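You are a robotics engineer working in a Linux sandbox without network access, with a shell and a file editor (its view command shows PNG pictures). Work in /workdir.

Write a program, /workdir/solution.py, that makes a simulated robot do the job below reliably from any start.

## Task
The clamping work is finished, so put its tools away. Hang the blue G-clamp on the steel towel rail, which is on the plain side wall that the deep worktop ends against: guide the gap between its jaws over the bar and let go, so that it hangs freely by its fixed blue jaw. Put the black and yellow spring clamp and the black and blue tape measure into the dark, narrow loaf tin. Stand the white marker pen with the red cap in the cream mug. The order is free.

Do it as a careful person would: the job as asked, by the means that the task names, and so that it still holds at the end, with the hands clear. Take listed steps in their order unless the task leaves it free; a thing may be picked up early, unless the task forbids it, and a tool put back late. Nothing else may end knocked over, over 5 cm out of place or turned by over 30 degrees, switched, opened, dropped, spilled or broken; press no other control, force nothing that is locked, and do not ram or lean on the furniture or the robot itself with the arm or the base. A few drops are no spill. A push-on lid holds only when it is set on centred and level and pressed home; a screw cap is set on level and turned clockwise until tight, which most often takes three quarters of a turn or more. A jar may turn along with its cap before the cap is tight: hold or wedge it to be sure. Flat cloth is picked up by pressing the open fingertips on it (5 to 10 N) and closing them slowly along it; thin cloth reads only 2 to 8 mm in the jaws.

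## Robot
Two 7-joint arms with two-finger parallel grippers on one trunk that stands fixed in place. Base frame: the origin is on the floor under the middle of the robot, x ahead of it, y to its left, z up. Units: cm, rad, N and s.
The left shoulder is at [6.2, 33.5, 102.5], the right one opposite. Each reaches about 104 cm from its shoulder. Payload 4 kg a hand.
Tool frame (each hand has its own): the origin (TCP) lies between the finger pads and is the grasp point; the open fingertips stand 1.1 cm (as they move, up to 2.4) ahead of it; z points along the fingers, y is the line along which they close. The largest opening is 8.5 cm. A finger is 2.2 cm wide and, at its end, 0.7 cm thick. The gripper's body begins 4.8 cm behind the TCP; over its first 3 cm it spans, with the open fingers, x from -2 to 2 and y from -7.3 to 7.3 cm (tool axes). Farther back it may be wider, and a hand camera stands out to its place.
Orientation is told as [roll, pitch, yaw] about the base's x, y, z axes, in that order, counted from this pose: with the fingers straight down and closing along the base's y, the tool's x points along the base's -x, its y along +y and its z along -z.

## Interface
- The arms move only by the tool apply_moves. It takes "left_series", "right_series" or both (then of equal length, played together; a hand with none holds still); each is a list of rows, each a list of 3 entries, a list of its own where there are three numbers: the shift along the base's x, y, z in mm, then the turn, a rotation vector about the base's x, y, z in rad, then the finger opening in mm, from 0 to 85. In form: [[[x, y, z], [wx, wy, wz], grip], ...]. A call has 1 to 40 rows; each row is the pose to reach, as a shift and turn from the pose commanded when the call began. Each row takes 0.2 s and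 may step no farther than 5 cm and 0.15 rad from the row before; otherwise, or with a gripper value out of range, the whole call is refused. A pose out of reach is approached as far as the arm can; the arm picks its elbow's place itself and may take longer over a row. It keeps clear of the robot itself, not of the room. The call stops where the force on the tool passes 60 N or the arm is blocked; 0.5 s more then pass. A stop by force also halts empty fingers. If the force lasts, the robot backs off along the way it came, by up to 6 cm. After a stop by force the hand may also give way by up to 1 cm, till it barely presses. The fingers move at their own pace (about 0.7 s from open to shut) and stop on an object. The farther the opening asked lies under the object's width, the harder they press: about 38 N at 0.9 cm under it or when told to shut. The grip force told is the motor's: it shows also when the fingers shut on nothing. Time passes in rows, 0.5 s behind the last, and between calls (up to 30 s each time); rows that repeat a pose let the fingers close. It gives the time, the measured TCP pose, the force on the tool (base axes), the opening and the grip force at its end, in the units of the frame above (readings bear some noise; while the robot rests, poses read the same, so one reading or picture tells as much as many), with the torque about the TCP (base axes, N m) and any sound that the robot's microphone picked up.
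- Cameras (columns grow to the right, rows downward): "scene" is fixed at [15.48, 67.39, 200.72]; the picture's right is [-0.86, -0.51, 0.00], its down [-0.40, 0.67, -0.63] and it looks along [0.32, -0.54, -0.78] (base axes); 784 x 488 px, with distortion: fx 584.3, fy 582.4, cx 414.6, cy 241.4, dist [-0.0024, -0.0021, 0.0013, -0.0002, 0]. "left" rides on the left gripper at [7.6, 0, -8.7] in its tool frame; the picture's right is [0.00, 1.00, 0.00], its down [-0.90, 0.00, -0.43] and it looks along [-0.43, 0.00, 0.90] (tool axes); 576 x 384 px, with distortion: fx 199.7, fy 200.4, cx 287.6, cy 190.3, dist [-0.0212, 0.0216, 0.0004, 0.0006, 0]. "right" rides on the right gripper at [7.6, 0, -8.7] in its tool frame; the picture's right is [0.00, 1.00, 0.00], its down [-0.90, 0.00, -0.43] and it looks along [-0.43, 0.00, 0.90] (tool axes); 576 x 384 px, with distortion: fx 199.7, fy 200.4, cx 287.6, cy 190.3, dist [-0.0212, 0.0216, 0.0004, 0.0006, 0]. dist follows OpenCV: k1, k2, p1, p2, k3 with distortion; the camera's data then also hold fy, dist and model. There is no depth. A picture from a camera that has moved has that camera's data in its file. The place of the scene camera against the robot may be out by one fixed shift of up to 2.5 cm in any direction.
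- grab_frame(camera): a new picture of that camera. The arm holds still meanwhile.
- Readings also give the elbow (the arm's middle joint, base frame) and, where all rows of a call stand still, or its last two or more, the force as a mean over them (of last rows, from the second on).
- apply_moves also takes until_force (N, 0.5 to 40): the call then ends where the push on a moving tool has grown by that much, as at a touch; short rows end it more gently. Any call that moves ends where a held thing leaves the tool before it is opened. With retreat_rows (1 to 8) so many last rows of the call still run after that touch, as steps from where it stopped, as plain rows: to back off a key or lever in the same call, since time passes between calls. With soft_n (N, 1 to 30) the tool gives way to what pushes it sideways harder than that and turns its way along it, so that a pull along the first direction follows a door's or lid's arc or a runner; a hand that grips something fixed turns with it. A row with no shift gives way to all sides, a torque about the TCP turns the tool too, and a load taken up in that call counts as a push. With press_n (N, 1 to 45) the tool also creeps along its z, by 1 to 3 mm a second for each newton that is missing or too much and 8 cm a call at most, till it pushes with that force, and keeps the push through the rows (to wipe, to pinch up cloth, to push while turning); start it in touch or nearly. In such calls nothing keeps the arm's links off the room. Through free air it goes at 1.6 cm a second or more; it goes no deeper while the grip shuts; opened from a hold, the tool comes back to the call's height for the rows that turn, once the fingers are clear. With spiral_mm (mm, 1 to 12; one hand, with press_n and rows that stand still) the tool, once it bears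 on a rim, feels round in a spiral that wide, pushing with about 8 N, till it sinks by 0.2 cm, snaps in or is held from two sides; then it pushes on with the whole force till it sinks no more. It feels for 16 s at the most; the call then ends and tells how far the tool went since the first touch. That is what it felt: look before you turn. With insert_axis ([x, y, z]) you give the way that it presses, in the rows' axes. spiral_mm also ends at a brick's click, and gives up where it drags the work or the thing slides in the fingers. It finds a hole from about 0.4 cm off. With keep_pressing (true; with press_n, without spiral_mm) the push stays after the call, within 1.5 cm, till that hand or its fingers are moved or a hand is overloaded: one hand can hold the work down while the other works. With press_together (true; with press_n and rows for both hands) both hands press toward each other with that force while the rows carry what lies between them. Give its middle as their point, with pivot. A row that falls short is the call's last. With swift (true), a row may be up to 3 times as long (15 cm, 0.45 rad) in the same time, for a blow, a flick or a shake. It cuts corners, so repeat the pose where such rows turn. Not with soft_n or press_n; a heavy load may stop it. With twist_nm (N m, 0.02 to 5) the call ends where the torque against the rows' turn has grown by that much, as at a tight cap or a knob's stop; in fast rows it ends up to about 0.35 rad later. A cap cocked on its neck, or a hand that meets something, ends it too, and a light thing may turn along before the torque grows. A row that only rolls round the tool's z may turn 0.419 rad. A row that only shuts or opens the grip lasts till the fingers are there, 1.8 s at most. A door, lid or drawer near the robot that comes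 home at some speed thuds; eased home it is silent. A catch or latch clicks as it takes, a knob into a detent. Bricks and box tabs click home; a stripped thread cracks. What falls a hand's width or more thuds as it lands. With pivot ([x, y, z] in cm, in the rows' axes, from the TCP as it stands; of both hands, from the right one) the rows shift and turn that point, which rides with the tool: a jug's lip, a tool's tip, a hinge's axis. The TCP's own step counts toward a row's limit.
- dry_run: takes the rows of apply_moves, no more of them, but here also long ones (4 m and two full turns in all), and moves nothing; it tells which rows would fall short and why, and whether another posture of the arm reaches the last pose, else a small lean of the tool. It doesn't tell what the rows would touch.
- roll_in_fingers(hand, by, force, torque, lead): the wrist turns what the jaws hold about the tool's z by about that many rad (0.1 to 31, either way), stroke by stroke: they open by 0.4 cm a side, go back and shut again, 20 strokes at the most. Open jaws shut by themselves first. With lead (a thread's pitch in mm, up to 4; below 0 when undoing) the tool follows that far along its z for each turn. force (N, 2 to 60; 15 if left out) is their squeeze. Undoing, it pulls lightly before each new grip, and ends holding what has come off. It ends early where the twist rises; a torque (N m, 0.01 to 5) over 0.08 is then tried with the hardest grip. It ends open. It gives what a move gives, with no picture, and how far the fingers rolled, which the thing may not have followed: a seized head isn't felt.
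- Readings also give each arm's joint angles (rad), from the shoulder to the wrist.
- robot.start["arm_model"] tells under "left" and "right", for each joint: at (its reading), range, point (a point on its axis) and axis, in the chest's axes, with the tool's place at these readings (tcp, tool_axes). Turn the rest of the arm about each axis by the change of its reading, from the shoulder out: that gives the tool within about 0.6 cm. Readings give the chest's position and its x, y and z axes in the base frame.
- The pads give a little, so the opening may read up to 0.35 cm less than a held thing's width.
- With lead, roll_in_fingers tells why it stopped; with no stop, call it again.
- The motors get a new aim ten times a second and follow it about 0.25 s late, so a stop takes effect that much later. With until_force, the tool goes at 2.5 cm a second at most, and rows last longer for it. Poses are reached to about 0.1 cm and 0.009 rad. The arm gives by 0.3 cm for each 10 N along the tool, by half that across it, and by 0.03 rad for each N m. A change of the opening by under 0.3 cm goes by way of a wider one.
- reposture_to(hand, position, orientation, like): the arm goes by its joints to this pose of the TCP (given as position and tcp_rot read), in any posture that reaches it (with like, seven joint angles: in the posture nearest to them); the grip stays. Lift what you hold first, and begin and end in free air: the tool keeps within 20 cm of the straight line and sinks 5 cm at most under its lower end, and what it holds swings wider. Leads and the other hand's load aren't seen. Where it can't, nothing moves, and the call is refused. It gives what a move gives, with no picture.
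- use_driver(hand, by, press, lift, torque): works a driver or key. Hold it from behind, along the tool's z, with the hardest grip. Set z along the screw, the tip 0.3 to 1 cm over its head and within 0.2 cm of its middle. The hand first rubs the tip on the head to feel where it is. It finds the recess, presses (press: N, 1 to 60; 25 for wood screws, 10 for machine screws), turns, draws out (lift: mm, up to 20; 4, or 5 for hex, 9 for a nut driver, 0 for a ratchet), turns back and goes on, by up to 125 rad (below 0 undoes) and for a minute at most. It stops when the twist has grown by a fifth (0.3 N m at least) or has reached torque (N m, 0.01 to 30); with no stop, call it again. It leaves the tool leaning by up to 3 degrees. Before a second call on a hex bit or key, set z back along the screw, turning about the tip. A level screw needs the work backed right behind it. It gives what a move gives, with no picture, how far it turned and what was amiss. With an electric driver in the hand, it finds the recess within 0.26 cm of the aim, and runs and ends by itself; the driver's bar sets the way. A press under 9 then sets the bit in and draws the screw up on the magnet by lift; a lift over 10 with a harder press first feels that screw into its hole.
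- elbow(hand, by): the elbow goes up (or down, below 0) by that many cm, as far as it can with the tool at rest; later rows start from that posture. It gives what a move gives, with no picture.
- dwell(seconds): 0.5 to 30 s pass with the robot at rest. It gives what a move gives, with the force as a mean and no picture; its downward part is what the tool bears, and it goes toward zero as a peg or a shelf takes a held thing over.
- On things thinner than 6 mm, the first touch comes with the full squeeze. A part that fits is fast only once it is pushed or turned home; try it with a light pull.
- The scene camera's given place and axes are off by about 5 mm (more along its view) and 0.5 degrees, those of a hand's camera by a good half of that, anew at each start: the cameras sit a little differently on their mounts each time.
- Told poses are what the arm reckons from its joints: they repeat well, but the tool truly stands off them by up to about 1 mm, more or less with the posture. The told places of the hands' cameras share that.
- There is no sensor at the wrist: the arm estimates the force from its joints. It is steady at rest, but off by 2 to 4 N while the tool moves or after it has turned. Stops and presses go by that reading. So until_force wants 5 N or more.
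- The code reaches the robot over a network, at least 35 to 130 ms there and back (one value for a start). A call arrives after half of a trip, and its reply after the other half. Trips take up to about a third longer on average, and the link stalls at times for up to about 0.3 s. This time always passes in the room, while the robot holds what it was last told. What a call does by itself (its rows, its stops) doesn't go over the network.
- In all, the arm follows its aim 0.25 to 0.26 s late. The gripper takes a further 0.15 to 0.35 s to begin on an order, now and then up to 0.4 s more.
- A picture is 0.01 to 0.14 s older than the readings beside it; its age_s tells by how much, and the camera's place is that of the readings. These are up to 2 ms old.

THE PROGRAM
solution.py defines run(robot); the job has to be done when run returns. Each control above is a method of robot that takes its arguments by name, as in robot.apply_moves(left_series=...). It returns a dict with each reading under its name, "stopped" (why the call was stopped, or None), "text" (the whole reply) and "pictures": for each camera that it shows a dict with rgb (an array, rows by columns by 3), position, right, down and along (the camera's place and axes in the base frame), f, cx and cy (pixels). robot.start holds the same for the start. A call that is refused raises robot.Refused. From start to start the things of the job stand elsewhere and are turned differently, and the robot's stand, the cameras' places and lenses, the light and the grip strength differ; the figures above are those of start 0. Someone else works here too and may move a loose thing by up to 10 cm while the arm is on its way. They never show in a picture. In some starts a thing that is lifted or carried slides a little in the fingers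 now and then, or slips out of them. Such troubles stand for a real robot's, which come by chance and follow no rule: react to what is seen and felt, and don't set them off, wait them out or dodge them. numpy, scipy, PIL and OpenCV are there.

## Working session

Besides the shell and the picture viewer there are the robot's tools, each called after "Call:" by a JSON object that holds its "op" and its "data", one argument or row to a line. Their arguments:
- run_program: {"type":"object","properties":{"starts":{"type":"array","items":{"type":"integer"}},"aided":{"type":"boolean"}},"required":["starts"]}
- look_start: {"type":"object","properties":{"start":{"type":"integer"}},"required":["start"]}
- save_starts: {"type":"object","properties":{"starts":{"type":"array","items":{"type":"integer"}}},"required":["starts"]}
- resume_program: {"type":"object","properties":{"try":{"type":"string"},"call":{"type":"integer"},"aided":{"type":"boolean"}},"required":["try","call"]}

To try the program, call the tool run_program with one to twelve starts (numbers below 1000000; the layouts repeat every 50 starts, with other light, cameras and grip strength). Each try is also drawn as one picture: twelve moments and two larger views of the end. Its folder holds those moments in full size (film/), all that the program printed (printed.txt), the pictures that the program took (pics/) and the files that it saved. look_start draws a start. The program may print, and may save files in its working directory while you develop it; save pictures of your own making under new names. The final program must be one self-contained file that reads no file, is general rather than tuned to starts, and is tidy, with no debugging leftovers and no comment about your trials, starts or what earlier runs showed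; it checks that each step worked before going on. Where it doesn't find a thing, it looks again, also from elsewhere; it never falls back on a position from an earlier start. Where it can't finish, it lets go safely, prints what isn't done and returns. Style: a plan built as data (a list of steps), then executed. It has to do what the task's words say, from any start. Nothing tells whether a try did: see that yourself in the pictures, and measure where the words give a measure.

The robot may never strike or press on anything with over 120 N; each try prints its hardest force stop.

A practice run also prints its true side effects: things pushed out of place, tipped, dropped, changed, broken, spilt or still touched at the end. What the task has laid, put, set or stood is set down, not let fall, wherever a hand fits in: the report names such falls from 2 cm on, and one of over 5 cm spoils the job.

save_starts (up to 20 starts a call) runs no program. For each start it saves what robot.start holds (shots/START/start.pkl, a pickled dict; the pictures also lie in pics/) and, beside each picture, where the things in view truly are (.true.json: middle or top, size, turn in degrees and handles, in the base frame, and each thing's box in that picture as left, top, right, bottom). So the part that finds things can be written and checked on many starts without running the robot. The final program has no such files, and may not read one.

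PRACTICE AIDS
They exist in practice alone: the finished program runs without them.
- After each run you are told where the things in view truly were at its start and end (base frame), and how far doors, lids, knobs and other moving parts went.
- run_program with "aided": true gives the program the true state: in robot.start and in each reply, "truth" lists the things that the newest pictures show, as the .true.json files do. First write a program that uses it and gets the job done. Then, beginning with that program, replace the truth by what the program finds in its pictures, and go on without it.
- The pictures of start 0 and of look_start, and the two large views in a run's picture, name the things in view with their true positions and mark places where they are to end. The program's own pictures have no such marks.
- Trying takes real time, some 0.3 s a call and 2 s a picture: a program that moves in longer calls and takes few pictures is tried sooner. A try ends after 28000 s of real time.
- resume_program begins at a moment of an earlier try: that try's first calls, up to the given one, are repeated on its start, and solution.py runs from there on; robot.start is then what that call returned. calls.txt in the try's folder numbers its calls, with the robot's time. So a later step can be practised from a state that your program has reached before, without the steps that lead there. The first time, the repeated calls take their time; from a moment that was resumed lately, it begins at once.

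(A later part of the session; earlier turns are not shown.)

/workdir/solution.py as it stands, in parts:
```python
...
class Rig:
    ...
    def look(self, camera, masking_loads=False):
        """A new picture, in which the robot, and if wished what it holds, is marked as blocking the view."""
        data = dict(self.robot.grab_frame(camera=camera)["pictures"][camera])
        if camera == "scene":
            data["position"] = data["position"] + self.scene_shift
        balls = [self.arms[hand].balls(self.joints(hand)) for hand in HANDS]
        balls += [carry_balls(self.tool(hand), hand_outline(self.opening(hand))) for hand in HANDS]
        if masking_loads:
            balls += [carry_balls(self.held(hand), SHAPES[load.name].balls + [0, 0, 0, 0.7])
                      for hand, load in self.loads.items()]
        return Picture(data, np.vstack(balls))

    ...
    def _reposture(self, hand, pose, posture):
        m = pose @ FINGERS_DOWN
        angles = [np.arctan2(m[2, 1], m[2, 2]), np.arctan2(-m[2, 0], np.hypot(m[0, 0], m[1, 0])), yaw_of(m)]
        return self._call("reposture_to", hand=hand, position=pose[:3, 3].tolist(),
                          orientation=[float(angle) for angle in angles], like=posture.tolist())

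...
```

View /workdir/runs/039_start44/film.png

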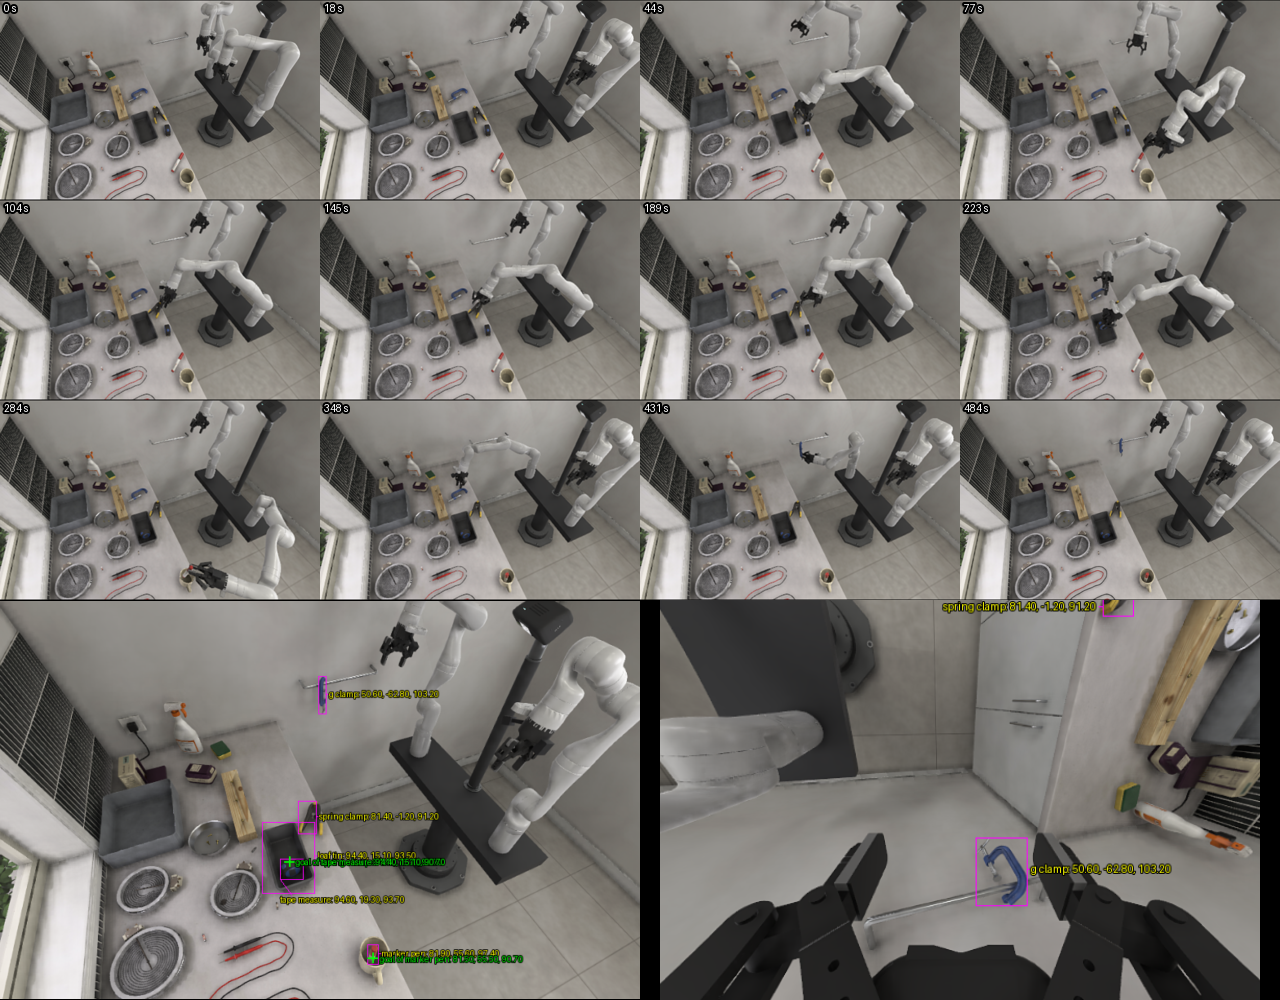

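View /workdir/runs/039_start40/film.png

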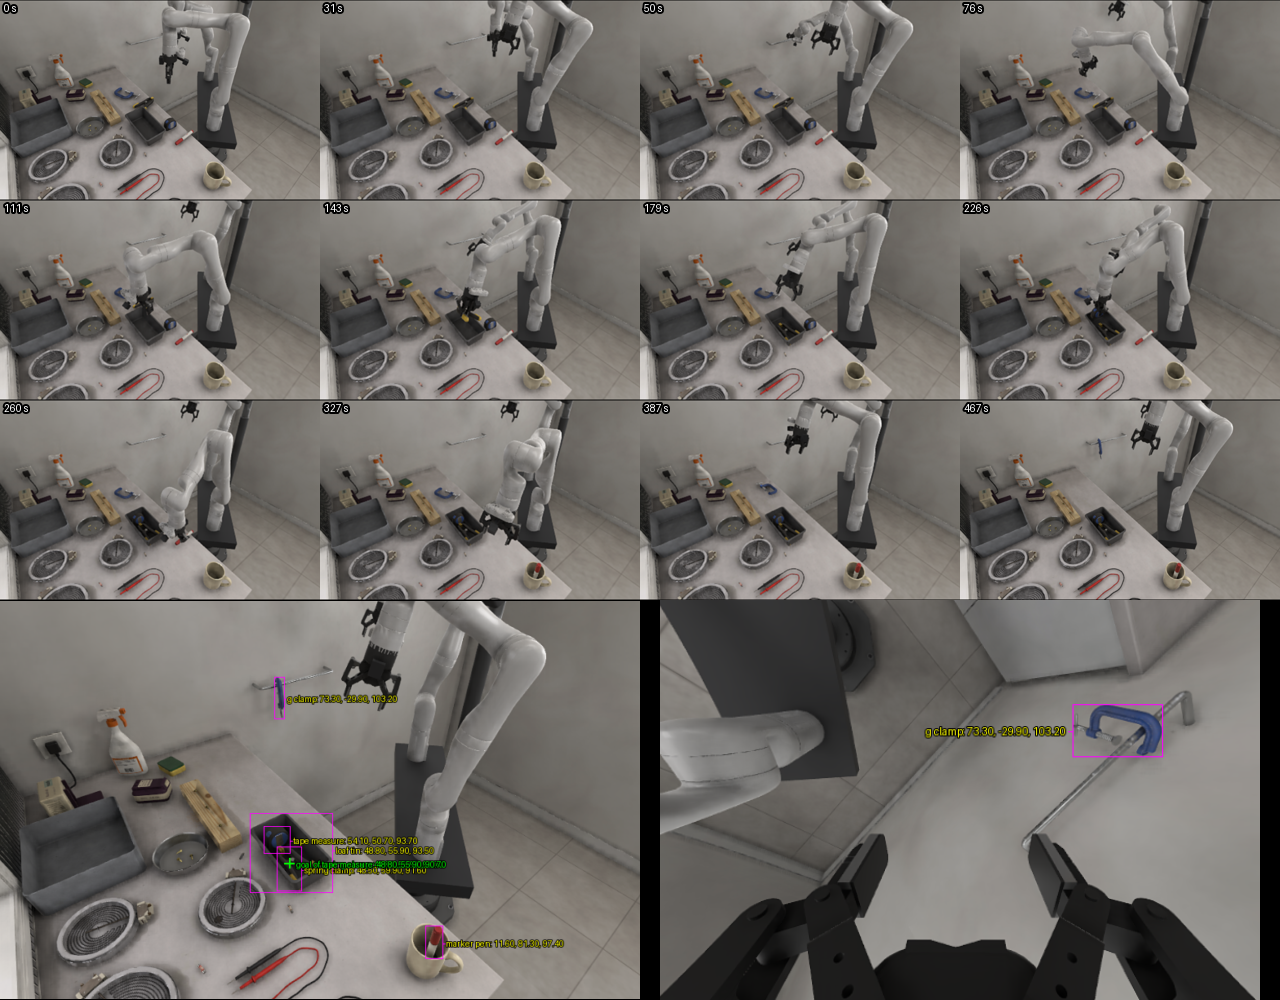

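```bash
cd /workdir; cp solution.py sol_039.txt; for s in 40 44; do ls runs/039_start$s/pics | grep png | head -26 | tr '\n' ' '; echo; head -60 runs/039_start$s/calls.txt | sed 's/apply_moves/am/;s/reposture_to/re/;s/grab_frame/GF/' | tr '\n' ';'; echo; done
```

```text
000_left.png 000_right.png 000_scene.png 001_scene.png 012_scene.png 014_right.png 017_right.png 022_right.png 025_right.png 029_right.png 033_left.png 037_left.png 042_left.png 050_left.png 054_left.png 060_left.png 068_left.png 069_right.png 074_left.png 075_right.png 081_left.png 089_left.png 092_left.png 098_left.png 105_left.png 106_right.png 
1 0.5 s GF;2 18.0 s re;3 21.4 s re;4 24.7 s re;5 28.0 s re;6 31.4 s re;7 33.4 s re;8 35.2 s re;9 35.3 s GF;10 38.4 s re;11 38.5 s GF;12 42.6 s re;13 42.7 s GF;14 46.9 s re;15 50.4 s re;16 53.6 s re;17 53.7 s GF;18 57.6 s re;19 57.7 s GF;20 61.7 s re;21 64.7 s re;22 64.7 s GF;23 67.6 s re;24 70.0 s re;25 70.0 s GF;26 73.6 s re;27 75.8 s re;28 75.8 s GF;29 80.0 s re;30 82.1 s re;31 84.9 s re;32 85.0 s GF;33 103.9 s re;34 105.6 s re;35 108.5 s re;36 110.6 s re;37 112.7 s re;38 112.8 s GF;39 115.5 s am;40 118.9 s am;41 119.0 s GF;42 122.5 s am;43 124.0 s am;44 127.2 s am;45 128.9 s am;46 129.0 s GF;47 134.0 s re;48 136.4 s re;49 140.2 s re;50 142.9 s re;51 145.6 s re;52 145.7 s GF;53 145.8 s GF;54 149.7 s am;55 151.7 s am;56 157.5 s am;57 157.6 s GF;58 157.7 s GF;59 160.1 s am;60 163.3 s am;
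000_left.png 000_right.png 000_scene.png 001_scene.png 006_scene.png 008_right.png 012_right.png 015_right.png 020_left.png 024_right.png 028_left.png 032_right.png 040_left.png 044_left.png 052_left.png 058_left.png 062_left.png 068_left.png 069_left.png 073_left.png 074_right.png 087_left.png 090_left.png 096_left.png 105_left.png 106_right.png 
1 0.4 s GF;2 13.7 s re;3 16.0 s re;4 18.3 s re;5 18.3 s GF;6 21.6 s re;7 21.7 s GF;8 25.0 s re;9 27.2 s re;10 27.2 s GF;11 30.9 s re;12 31.0 s GF;13 34.4 s re;14 37.2 s re;15 40.0 s re;16 40.0 s GF;17 44.3 s re;18 46.5 s re;19 46.5 s GF;20 50.3 s re;21 51.7 s re;22 51.7 s GF;23 55.0 s re;24 56.5 s re;25 56.5 s GF;26 77.1 s re;27 79.7 s re;28 83.1 s re;29 85.5 s re;30 87.9 s re;31 88.0 s GF;32 90.9 s am;33 94.6 s am;34 94.7 s GF;35 98.1 s am;36 99.7 s am;37 101.2 s am;38 103.7 s am;39 105.3 s am;40 120.9 s GF;41 137.7 s re;42 140.2 s re;43 142.6 s re;44 142.7 s GF;45 145.2 s am;46 148.8 s am;47 148.8 s GF;48 152.4 s am;49 153.9 s am;50 156.1 s am;51 157.8 s am;52 157.8 s GF;53 159.3 s GF;54 162.5 s re;55 163.3 s re;56 163.4 s GF;57 163.5 s GF;58 165.2 s am;59 167.2 s am;60 169.3 s am;
```

```bash
cd /workdir && md5sum solution.py sol_039.txt && wc -l solution.py src/*.py && ls runs | tail -15
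```

```text
28114969096176dc8222c6b689954355  solution.py
28114969096176dc8222c6b689954355  sol_039.txt
  2576 solution.py
   215 src/a_geometry.py
   177 src/b_robot.py
   162 src/c_shapes.py
   264 src/d_vision.py
    83 src/e_rail.py
   138 src/f_rig.py
   262 src/g_scene.py
   674 src/h_planner.py
   157 src/i_eyes.py
   444 src/j_job.py
  5152 total
038_start326
038_start328
038_start330
038_start331
038_start337
039_start40
039_start41
039_start42
039_start43
039_start44
039_start45
039_start46
039_start47
039_start48
039_start49
```

```bash
cd /workdir && cat runs/039_start44/printed.txt; echo ------; cat runs/039_start40/printed.txt; echo -----; head -40 runs/039_start40/calls.txt
```

```text
put the spring clamp into the loaf tin: the fingers shut to 0.0 cm where the spring clamp should be 1.5 cm wide
put the spring clamp into the loaf tin: the left hand has no way to the loaf tin in this grasp
put the spring clamp into the loaf tin: no grasp of the spring clamp leads to the loaf tin
put the spring clamp into the loaf tin: no grasp of the spring clamp leads to the loaf tin
Not done: put the spring clamp into the loaf tin
------
locate the towel rail: the right arm was stopped on its way and went back
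hang the G-clamp on the towel rail: the left hand ended 1.7 cm and 0.02 rad off its aim
All the tools are put away.
-----
1 0.5 s grab_frame
2 18.0 s reposture_to
3 21.4 s reposture_to
4 24.7 s reposture_to
5 28.0 s reposture_to
6 31.4 s reposture_to
7 33.4 s reposture_to
8 35.2 s reposture_to
9 35.3 s grab_frame
10 38.4 s reposture_to
11 38.5 s grab_frame
12 42.6 s reposture_to
13 42.7 s grab_frame
14 46.9 s reposture_to
15 50.4 s reposture_to
16 53.6 s reposture_to
17 53.7 s grab_frame
18 57.6 s reposture_to
19 57.7 s grab_frame
20 61.7 s reposture_to
21 64.7 s reposture_to
22 64.7 s grab_frame
23 67.6 s reposture_to
24 70.0 s reposture_to
25 70.0 s grab_frame
26 73.6 s reposture_to
27 75.8 s reposture_to
28 75.8 s grab_frame
29 80.0 s reposture_to
30 82.1 s reposture_to
31 84.9 s reposture_to
32 85.0 s grab_frame
33 103.9 s reposture_to
34 105.6 s reposture_to
35 108.5 s reposture_to
36 110.6 s reposture_to
37 112.7 s reposture_to
38 112.8 s grab_frame
39 115.5 s apply_moves
40 118.9 s apply_moves
```

```bash
cd /workdir && cat src/j_job.py
```

```text
# ------------------------------------------------------------------ the job

TOUCH = 9.0
DRAG_FORCE = 22.0
ATTEMPTS = 5
RAIL_LOOKS = [(48, (0, 0.8, 0.6)), (34, (0.3, 1, 0.1)), (32, (-0.3, 0.5, 1)),
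              (36, (-0.3, 1, 0.4)), (36, (0.3, 0.7, 0.8))]
HOME_LOOKS = {RAIL: [(0.8, 1, 0.3), (-0.8, 1, 0.3)], TIN: [(0, 0, 1), (0.3, 0.2, 1)], MUG: [(0.4, 0, 1), (-0.4, 0, 1)]}
# How far beyond its reckoned place of rest a load is lowered, and how far before it a touch is taken for that place.
LANDINGS = {RAIL: (1.5, 1.3), TIN: (0.7, 1.5), MUG: (1.2, 2.5), SPARE_PLACE: (2.0, 5.0)}
SQUARE = np.array([(x, y, 0) for x in (-1, 0, 1) for y in (-1, 0, 1)], float)


class Job:
    """Carries out the steps of the plan."""

    def __init__(self, robot):
        self.rig, self.scene = Rig(robot), Scene()
        self.planner, self.eyes = Planner(self.rig, self.scene), Eyes(self.rig, self.scene)
        self.ways_out = {hand: [] for hand in HANDS}
        self.rough, self.landings = {}, []

    def carry_out(self, step):
        """Tries a step until it works, and tells whether it did."""
        for _ in range(ATTEMPTS):
            try:
                for hand in HANDS:
                    self.withdraw(hand)
                step.action(self, *step.subjects)
                return True
            except Exception as setback:
                print(f"{step.title}: {setback}")
                if isinstance(setback, Dropped):
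                    self.scene.last_seen[setback.name] = setback.pose
                if isinstance(setback, DeadEnd):
                    break
        return False

    # Moving

    def is_near(self, stroke):
        distance, angle = apart(self.rig.tool(stroke.hand), stroke.keys[0])
        return distance < 4 and angle < 0.25 and abs(self.rig.joints(stroke.hand) - stroke.posture).max() < 0.4

    def go(self, stroke):
        """Brings a hand to the beginning of a stroke."""
        if self.is_near(stroke):
            if max(np.array(apart(self.rig.tool(stroke.hand), stroke.keys[0])) * [1, 15]) > 0.3:
                self.rig.slide(stroke.hand, stroke.keys[:1])
            return
        route = self.planner.route(stroke.hand, stroke.posture)
        if route is None:
            raise Blocked(f"no free way was found for the {stroke.hand} arm")
        self.rig.swing(stroke.hand, route, stroke.keys[0])

    def park(self, hand):
        """Parks an arm, and first the other one if that is in its way."""
        try:
            self.go(self.planner.parked[hand])
        except Blocked:
            self.go(self.planner.parked[other(hand)])
            self.go(self.planner.parked[hand])

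    def open_free_hands(self):
        for hand in HANDS:
            if hand not in self.rig.loads:
                self.rig.set_grip(hand, WIDE_OPEN)

    def feel(self, hand, pose, leeway=0.5, step=1.0, touch=TOUCH):
        """Moves in where it may touch, noting the way out; a touch is welcome only within leeway of the pose."""
        self.ways_out[hand].insert(0, self.rig.tool(hand))
        touched = self.rig.slide(hand, [pose], step, touch)
        short = apart(self.rig.tool(hand), pose)[0]
        if touched and short > leeway:
            raise Setback(f"the {hand} hand met something {short:.1f} cm before its aim")
        return touched

    def withdraw(self, hand):
        """Takes a hand's way out; if that is cut short, its end is kept for one more try."""
        way = self.ways_out[hand]
        if way:
            self.ways_out[hand] = way[1:][-1:]
            self.rig.slide(hand, way, step=1.5)
            self.ways_out[hand] = []

    def view(self, points, distance, direction, leeway=np.pi, **options):
        """Takes a picture of the points with the hand that is best placed for it, an empty one if possible."""
        self.open_free_hands()
        strokes = [self.planner.viewpoint(hand, points, distance, direction, leeway) for hand in HANDS]
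        burdens = {hand: 0.8 + 0.4 * self.rig.weight(hand) for hand in self.rig.loads}
        stroke = min(filter(None, strokes), key=lambda stroke: stroke.cost + burdens.get(stroke.hand, 0), default=None)
        if stroke:
            self.go(stroke)
            return self.rig.look(stroke.hand, **options)

    # Finding things

    def survey(self):
        """Gets a rough idea of the room from the scene camera, with the arms in two places."""
        for _ in range(2):
            picture = self.rig.look("scene")
            self.eyes.scan(picture, WITHIN_REACH)
            if self.scene.rail is None:
                self.eyes.add_rail_view(picture, afresh=True)
            self.stand_clear()
        self.rough = dict(self.scene.poses)

    def look_round(self):
        """Seeks the rail with the hands' cameras, from the middle of the room outward."""
        for heading in np.radians([-60, -110, -20, 60, 110, 20]):
            outward = turn(Z, heading)
            points = carry(shift(30, 0, 110) @ outward @ shift(55 * X), 15 * SQUARE)
            picture = self.view(points, 55, 0.8 * Z - outward[:3, 0], masking_loads=True)
            if picture and self.eyes.add_rail_view(picture, afresh=True):
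                return
        raise Setback("the rail was not seen in any direction")

    def locate_rail(self):
        """Fixes the rail from three near views."""
        if not self.eyes.rail_views:
            self.look_round()
        good = 0
        for distance, direction in RAIL_LOOKS:
            direction = self.scene.rail[:3, :3] @ direction
            picture = self.view(self.scene.landmarks(RAIL), distance, direction, masking_loads=True)
            if picture and self.eyes.add_rail_view(picture, afresh=good < 2):
                good += 1
            if good == 3:
                self.scene.doubted.discard(RAIL)
                return
        self.eyes.rail_views = []
        raise Setback("the hands' cameras did not bear out the place of the rail")

    def locate(self, name):
        """Fixes a resting thing from above, searching for it if it is not where it was thought to be."""
        if name == RAIL:
            return self.locate_rail()
        self.scene.decoys, places = [], self.scene.search_places(name)
        for looks in range(12):
            if name not in self.scene.poses and (looks == 0 or self.scene.decoys):
                self.eyes.scan(self.rig.look("scene"), WITHIN_REACH)
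            if name in self.scene.poses:
                place, picture = self.scene.poses[name][:2, 3], self.view(self.scene.landmarks(name), 32, Z, leeway=0.6)
                if picture is None or self.eyes.spot(name, picture).match < SURE:
                    self.scene.forget(name)
            else:
                place = places.pop(0)
                picture = self.view(np.r_[place, WORKTOP] + 12 * SQUARE, 42, Z)
            if picture:
                self.eyes.scan(picture, place + 28 * SQUARE[:, :2])
                fixed = self.eyes.refresh(picture, whole=max(0.85 - 0.08 * looks, 0.55))
                if name in fixed and self.identify(name, picture):
                    return
        raise DeadEnd(f"the {name} was not found")

    def identify(self, name, picture):
        """Whether what a picture shows from above is the thing; if that is unproven, a look from the side decides."""
        if name in self.scene.unproven:
            pose = self.scene.poses[name]
            side = pose[:3, 1] * [1, 1, 0] * -np.sign(pose[:2, 1] @ pose[:2, 3])
            second = self.view(self.scene.landmarks(name), 32, side + Z, leeway=0.5)
            if self.eyes.is_genuine(name, [picture, second or picture]):
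                self.scene.prove(name)
            else:
                self.scene.forget(name)
        return name in self.scene.poses

    def make_sure_of(self, name):
        if name in self.scene.doubted or (name in SHAPES and name not in self.scene.poses):
            self.locate(name)

    def check_place(self, name, pictures, tolerance):
        """Makes sure that a thing still rests where it did, with the scene camera if the pictures do not show it."""
        stays = self.eyes.confirm(name, pictures, tolerance)
        if stays is None:
            stays = self.eyes.confirm(name, [self.rig.look("scene")], 2.2)
        if stays is False:
            self.scene.doubted.add(name)
            raise Setback(f"the {name} is no longer where it was")

    def locate_things(self):
        """Fixes every thing with a hand's camera, and learns from that how far the scene camera is out."""
        for name in sorted(SEEK_ORDER, key=lambda name: (name not in self.scene.poses, name != TIN)):
            self.make_sure_of(name)
            errors = [self.scene.poses[each][:3, 3] - pose[:3, 3] for each, pose in self.rough.items()
                      if each in self.scene.poses and each not in self.scene.doubted]
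            if len(errors) > 2:
                self.rig.scene_shift = np.median(errors, axis=0) * [1, 1, 0]
        if self.scene.rail is not None:
            self.scene.outline_bench()

    # Taking hold

    def hover(self, name, home, moves):
        """Brings a hand over a thing and looks, until the planned stroke fits what it sees."""
        for _ in range(4):
            stroke, load = self.planner.approach(name, home, moves)
            planned = self.scene.poses[name]
            self.park(other(stroke.hand))
            self.go(stroke)
            picture = self.rig.look(stroke.hand)
            self.eyes.refresh(picture, reach=35)
            sighting = self.eyes.spot(name, picture, CLEAR_LEAD)
            if sighting.match < SURE or sighting.visible < 0.5:
                self.locate(name)
                continue
            self.scene.move(name, sighting.pose)
            bound = slice(None if load else 4)
            stroke.keys[bound] = sighting.pose @ inverse(planned) @ stroke.keys[bound]
            if displacement(SHAPES[name], planned, sighting.pose) < 2 and self.planner.still_clear(stroke, name):
                return stroke, load
        raise Setback(f"the {name} was never where the hand had aimed")

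    def pinch(self, stroke, name):
        """Shuts the fingers, and opens them again if they do not stop at the thing's width."""
        self.rig.set_grip(stroke.hand, 0.0)
        width = self.rig.opening(stroke.hand)
        if not -0.75 < width - stroke.width < 0.6:
            self.rig.set_grip(stroke.hand, stroke.opening)
            raise Setback(f"the fingers shut to {width:.1f} cm where the {name} should be {stroke.width:.1f} cm wide")
        return width

    def fetch(self, name, home):
        """Picks a thing up from the worktop, after sliding it to a better place if need be."""
        for moves in range(8):
            self.make_sure_of(name)
            self.scene.doubted.add(name)
            self.open_free_hands()
            stroke, load = self.hover(name, home, moves)
            self.rig.set_grip(stroke.hand, stroke.opening)
            self.feel(stroke.hand, stroke.keys[1])
            self.check_place(name, [self.rig.look(stroke.hand)], 1.0)
            if load:
                return self.lift(stroke, load)
            self.slide_thing(stroke, name)
        raise DeadEnd(f"the {name} could not be slid within easy reach")

    def slide_thing(self, stroke, name):
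        """Pinches a thing, or hooks it with the shut fingers, and slides it along the worktop."""
        hand, (_, _, start, *way, _) = stroke.hand, stroke.keys
        self.scene.doubted.add(name)
        self.feel(hand, start, leeway=0.7, step=0.4)
        if stroke.opening:
            self.pinch(stroke, name)
        try:
            for pose in way:
                if self.rig.slide(hand, [pose], 1.0, DRAG_FORCE):
                    break
        finally:
            pose = self.scene.taken_from[name] = self.scene.poses[name]
            self.scene.move(name, shift((start - way[0])[2, 3] * Z) @ self.rig.tool(hand) @ inverse(start) @ pose)
            tool = self.rig.tool(hand)
            self.ways_out[hand] = [shift(4 * Z) @ tool, self.planner.above(hand, tool[None])[0]]
            self.rig.set_grip(hand, stroke.opening)
        self.withdraw(hand)

    def lift(self, stroke, load):
        """Pinches a thing and raises it; it is laid down again if it turns in the fingers."""
        name, hand, (_, _, grasp, *rising, high) = load.name, stroke.hand, stroke.keys
        self.planner.tried_holds[name].append((load.pose, stroke.width))
        self.feel(hand, grasp, leeway=0.7, step=0.4)
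        width = self.pinch(stroke, name)
        self.scene.taken_from[name] = self.scene.poses.pop(name)
        self.rig.loads[hand] = load
        self.ways_out[hand] = [high]
        self.rig.slide(hand, rising, step=1.0)
        if abs(self.rig.opening(hand) - width) > 0.45:
            self.rig.slide(hand, rising[::-1] + [grasp], 1.0, TOUCH)
            del self.rig.loads[hand]
            self.rig.set_grip(hand, stroke.opening)
            raise Setback(f"the {name} turned in the fingers and was laid down again")
        self.withdraw(hand)

    def hand_over(self, giving, taking, load):
        """Passes a thing to the other hand, for a grasp that suits its home."""
        giver, taker = giving.hand, taking.hand
        name, planned = load.name, taking.keys[1] @ load.pose
        self.open_free_hands()
        self.go(giving)
        self.go(taking)
        self.eyes.fit_load(giver, [self.rig.look(hand) for hand in HANDS])
        if displacement(SHAPES[name], planned, self.rig.held(giver)) > 3:
            raise Setback(f"the {name} has shifted in the fingers")
        before, grasp = self.rig.held(giver) @ inverse(planned) @ taking.keys
        self.rig.set_grip(taker, taking.opening)
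        self.feel(taker, before)
        self.feel(taker, grasp, leeway=0.8)
        self.pinch(taking, name)
        self.rig.loads = {taker: load}
        self.ways_out = {taker: [], giver: [giving.keys[1]]}
        self.rig.set_grip(giver, giving.opening)
        self.withdraw(giver)

    # Putting down

    def plan_delivery(self, home):
        """The stroke that takes the load home, after passing it between the hands where that is better."""
        for passes_left in (2, 1, 0):
            hand, = self.rig.loads
            self.park(other(hand))
            self.eyes.fit_load(hand, [self.rig.look(hand)])
            stroke = self.planner.place(hand, home)
            limit = stroke.cost if stroke else np.inf
            worth_trying = passes_left and limit > HANDOVER_COST + 1.5
            passing = self.planner.handover(hand, home, limit, last=passes_left == 1) if worth_trying else None
            if not passing:
                break
            self.hand_over(*passing)
        if not stroke:
            raise DeadEnd(f"the {hand} hand has no way to the {home} in this grasp")
        return stroke

    def post_watcher(self, stroke, home):
        """Has the free hand look across the plane in which the load can slip, at the load and its home."""
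        watcher, load = other(stroke.hand), self.rig.loads[stroke.hand]
        points = np.vstack([carry(self.rig.held(stroke.hand), SHAPES[load.name].middles[::2]),
                            self.scene.landmarks(home)])
        across = stroke.keys[0][:3, 1] * [1, 1, 0]
        across *= np.sign(across @ (self.rig.arms[watcher].shoulder - points.mean(axis=0)))
        self.open_free_hands()
        post = self.planner.viewpoint(watcher, points, 36, across + 0.9 * Z, beside=stroke)
        if post:
            self.go(post)

    def line_up(self, stroke, home):
        """Brings the load before its home and corrects its aim by what the cameras show there."""
        hand = stroke.hand
        self.go(stroke)
        if home in SHAPES:
            self.post_watcher(stroke, home)
        for _ in range(4):
            pictures = [self.rig.look(each) for each in HANDS]
            self.eyes.fit_load(hand, pictures)
            if home in SHAPES:
                self.check_place(home, pictures, 1.2)
            stroke = self.planner.place(hand, home, stroke)
            if not stroke:
                raise Setback(f"the {hand} hand has no way to the {home} any more")
            arrived = self.is_near(stroke)
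            self.go(stroke)
            if arrived:
                return stroke
        raise Setback("the load kept shifting in the fingers")

    def let_go(self, stroke, home):
        """Lowers the load until it is borne, opens the fingers and draws the hand back."""
        hand, (_, entry, low, rest, back, away) = stroke.hand, stroke.keys
        name, (beyond, early) = self.rig.loads[hand].name, LANDINGS[home]
        early += 0.6 * self.landings.count(name) * (home != RAIL)
        self.landings.append(name)
        self.scene.doubted.add(home)
        self.feel(hand, entry)
        self.feel(hand, low)
        borne = self.feel(hand, shift(-beyond * Z) @ rest, leeway=beyond + early, step=0.2, touch=6.0)
        if home == RAIL and not borne:
            raise Setback("the rail did not take the clamp's weight")
        if home in SHAPES:
            self.check_place(home, [self.rig.look(each) for each in HANDS], 2.0)
        self.scene.doubted.discard(home)
        self.scene.poses[name] = self.scene.last_seen[name] = self.rig.held(hand)
        self.scene.homes[name] = home
        del self.rig.loads[hand]
        self.ways_out[hand] = [self.rig.tool(hand) @ inverse(rest) @ back, away]
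        self.rig.set_grip(hand, stroke.opening)
        self.withdraw(hand)

    def deliver(self, home):
        self.let_go(self.line_up(self.plan_delivery(home), home), home)

    def is_home(self, name, home):
        """Looks whether a thing that was last seen near its home is there, from a second side if need be."""
        frame = self.scene.rail if home == RAIL else self.scene.poses[home]
        last = self.scene.last_seen.get(name)
        if last is not None and cdist([last[:2, 3]], self.scene.landmarks(home)[:, :2]).min() < 11:
            for direction in HOME_LOOKS[home]:
                points = self.scene.landmarks(name if home == RAIL and name in self.scene.poses else home)
                picture = self.view(points, 30, frame[:3, :3] @ direction)
                if self.eyes.at_home(name, home, picture or self.rig.look("scene")):
                    return True
        self.scene.forget(name)
        return False

    # The steps of the plan

    def put_away(self, name, home):
        self.make_sure_of(home)
        if not self.rig.loads:
            resting = name in self.scene.poses and name not in self.scene.homes and not self.scene.lies_in(name, home)
            if not resting and self.is_home(name, home):
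                return
            self.fetch(name, home)
        self.deliver(home)
        if not self.is_home(name, home):
            raise Setback(f"the pictures do not show the {name} at the {home}")

    def empty_hands(self):
        """Sets down what is still held, where it was taken from."""
        for name in [load.name for load in self.rig.loads.values()]:
            self.deliver(SPARE_PLACE)
            self.scene.forget(name)

    def stand_clear(self):
        for hand in HANDS:
            self.park(hand)


@dataclass
class Step:
    title: str
    action: callable
    subjects: tuple = ()


PLAN = [
    Step("survey the room", Job.survey),
    Step("locate the towel rail", Job.locate_rail),
    Step("locate the things on the worktop", Job.locate_things),
    Step("put the spring clamp into the loaf tin", Job.put_away, (SPRING_CLAMP, TIN)),
    Step("put the tape measure into the loaf tin", Job.put_away, (TAPE, TIN)),
    Step("stand the marker pen in the mug", Job.put_away, (MARKER, MUG)),
    Step("hang the G-clamp on the towel rail", Job.put_away, (G_CLAMP, RAIL)),
    Step("take the hands clear", Job.stand_clear),
]
LET_GO_SAFELY = Step("set down what is held", Job.empty_hands)


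def run(robot):
    job, waiting = Job(robot), PLAN
    for _ in range(3):
        failed = []
        for step in waiting:
            if not job.carry_out(step):
                failed.append(step)
                if not job.carry_out(LET_GO_SAFELY):
                    undone = [LET_GO_SAFELY] + waiting[waiting.index(step):]
                    print("Not done:", "; ".join(each.title for each in undone))
                    return
        if not failed:
            print("All the tools are put away.")
            return
        waiting = [step for step in PLAN if step in failed or step is PLAN[-1]]
    print("Not done:", "; ".join(step.title for step in failed))
```

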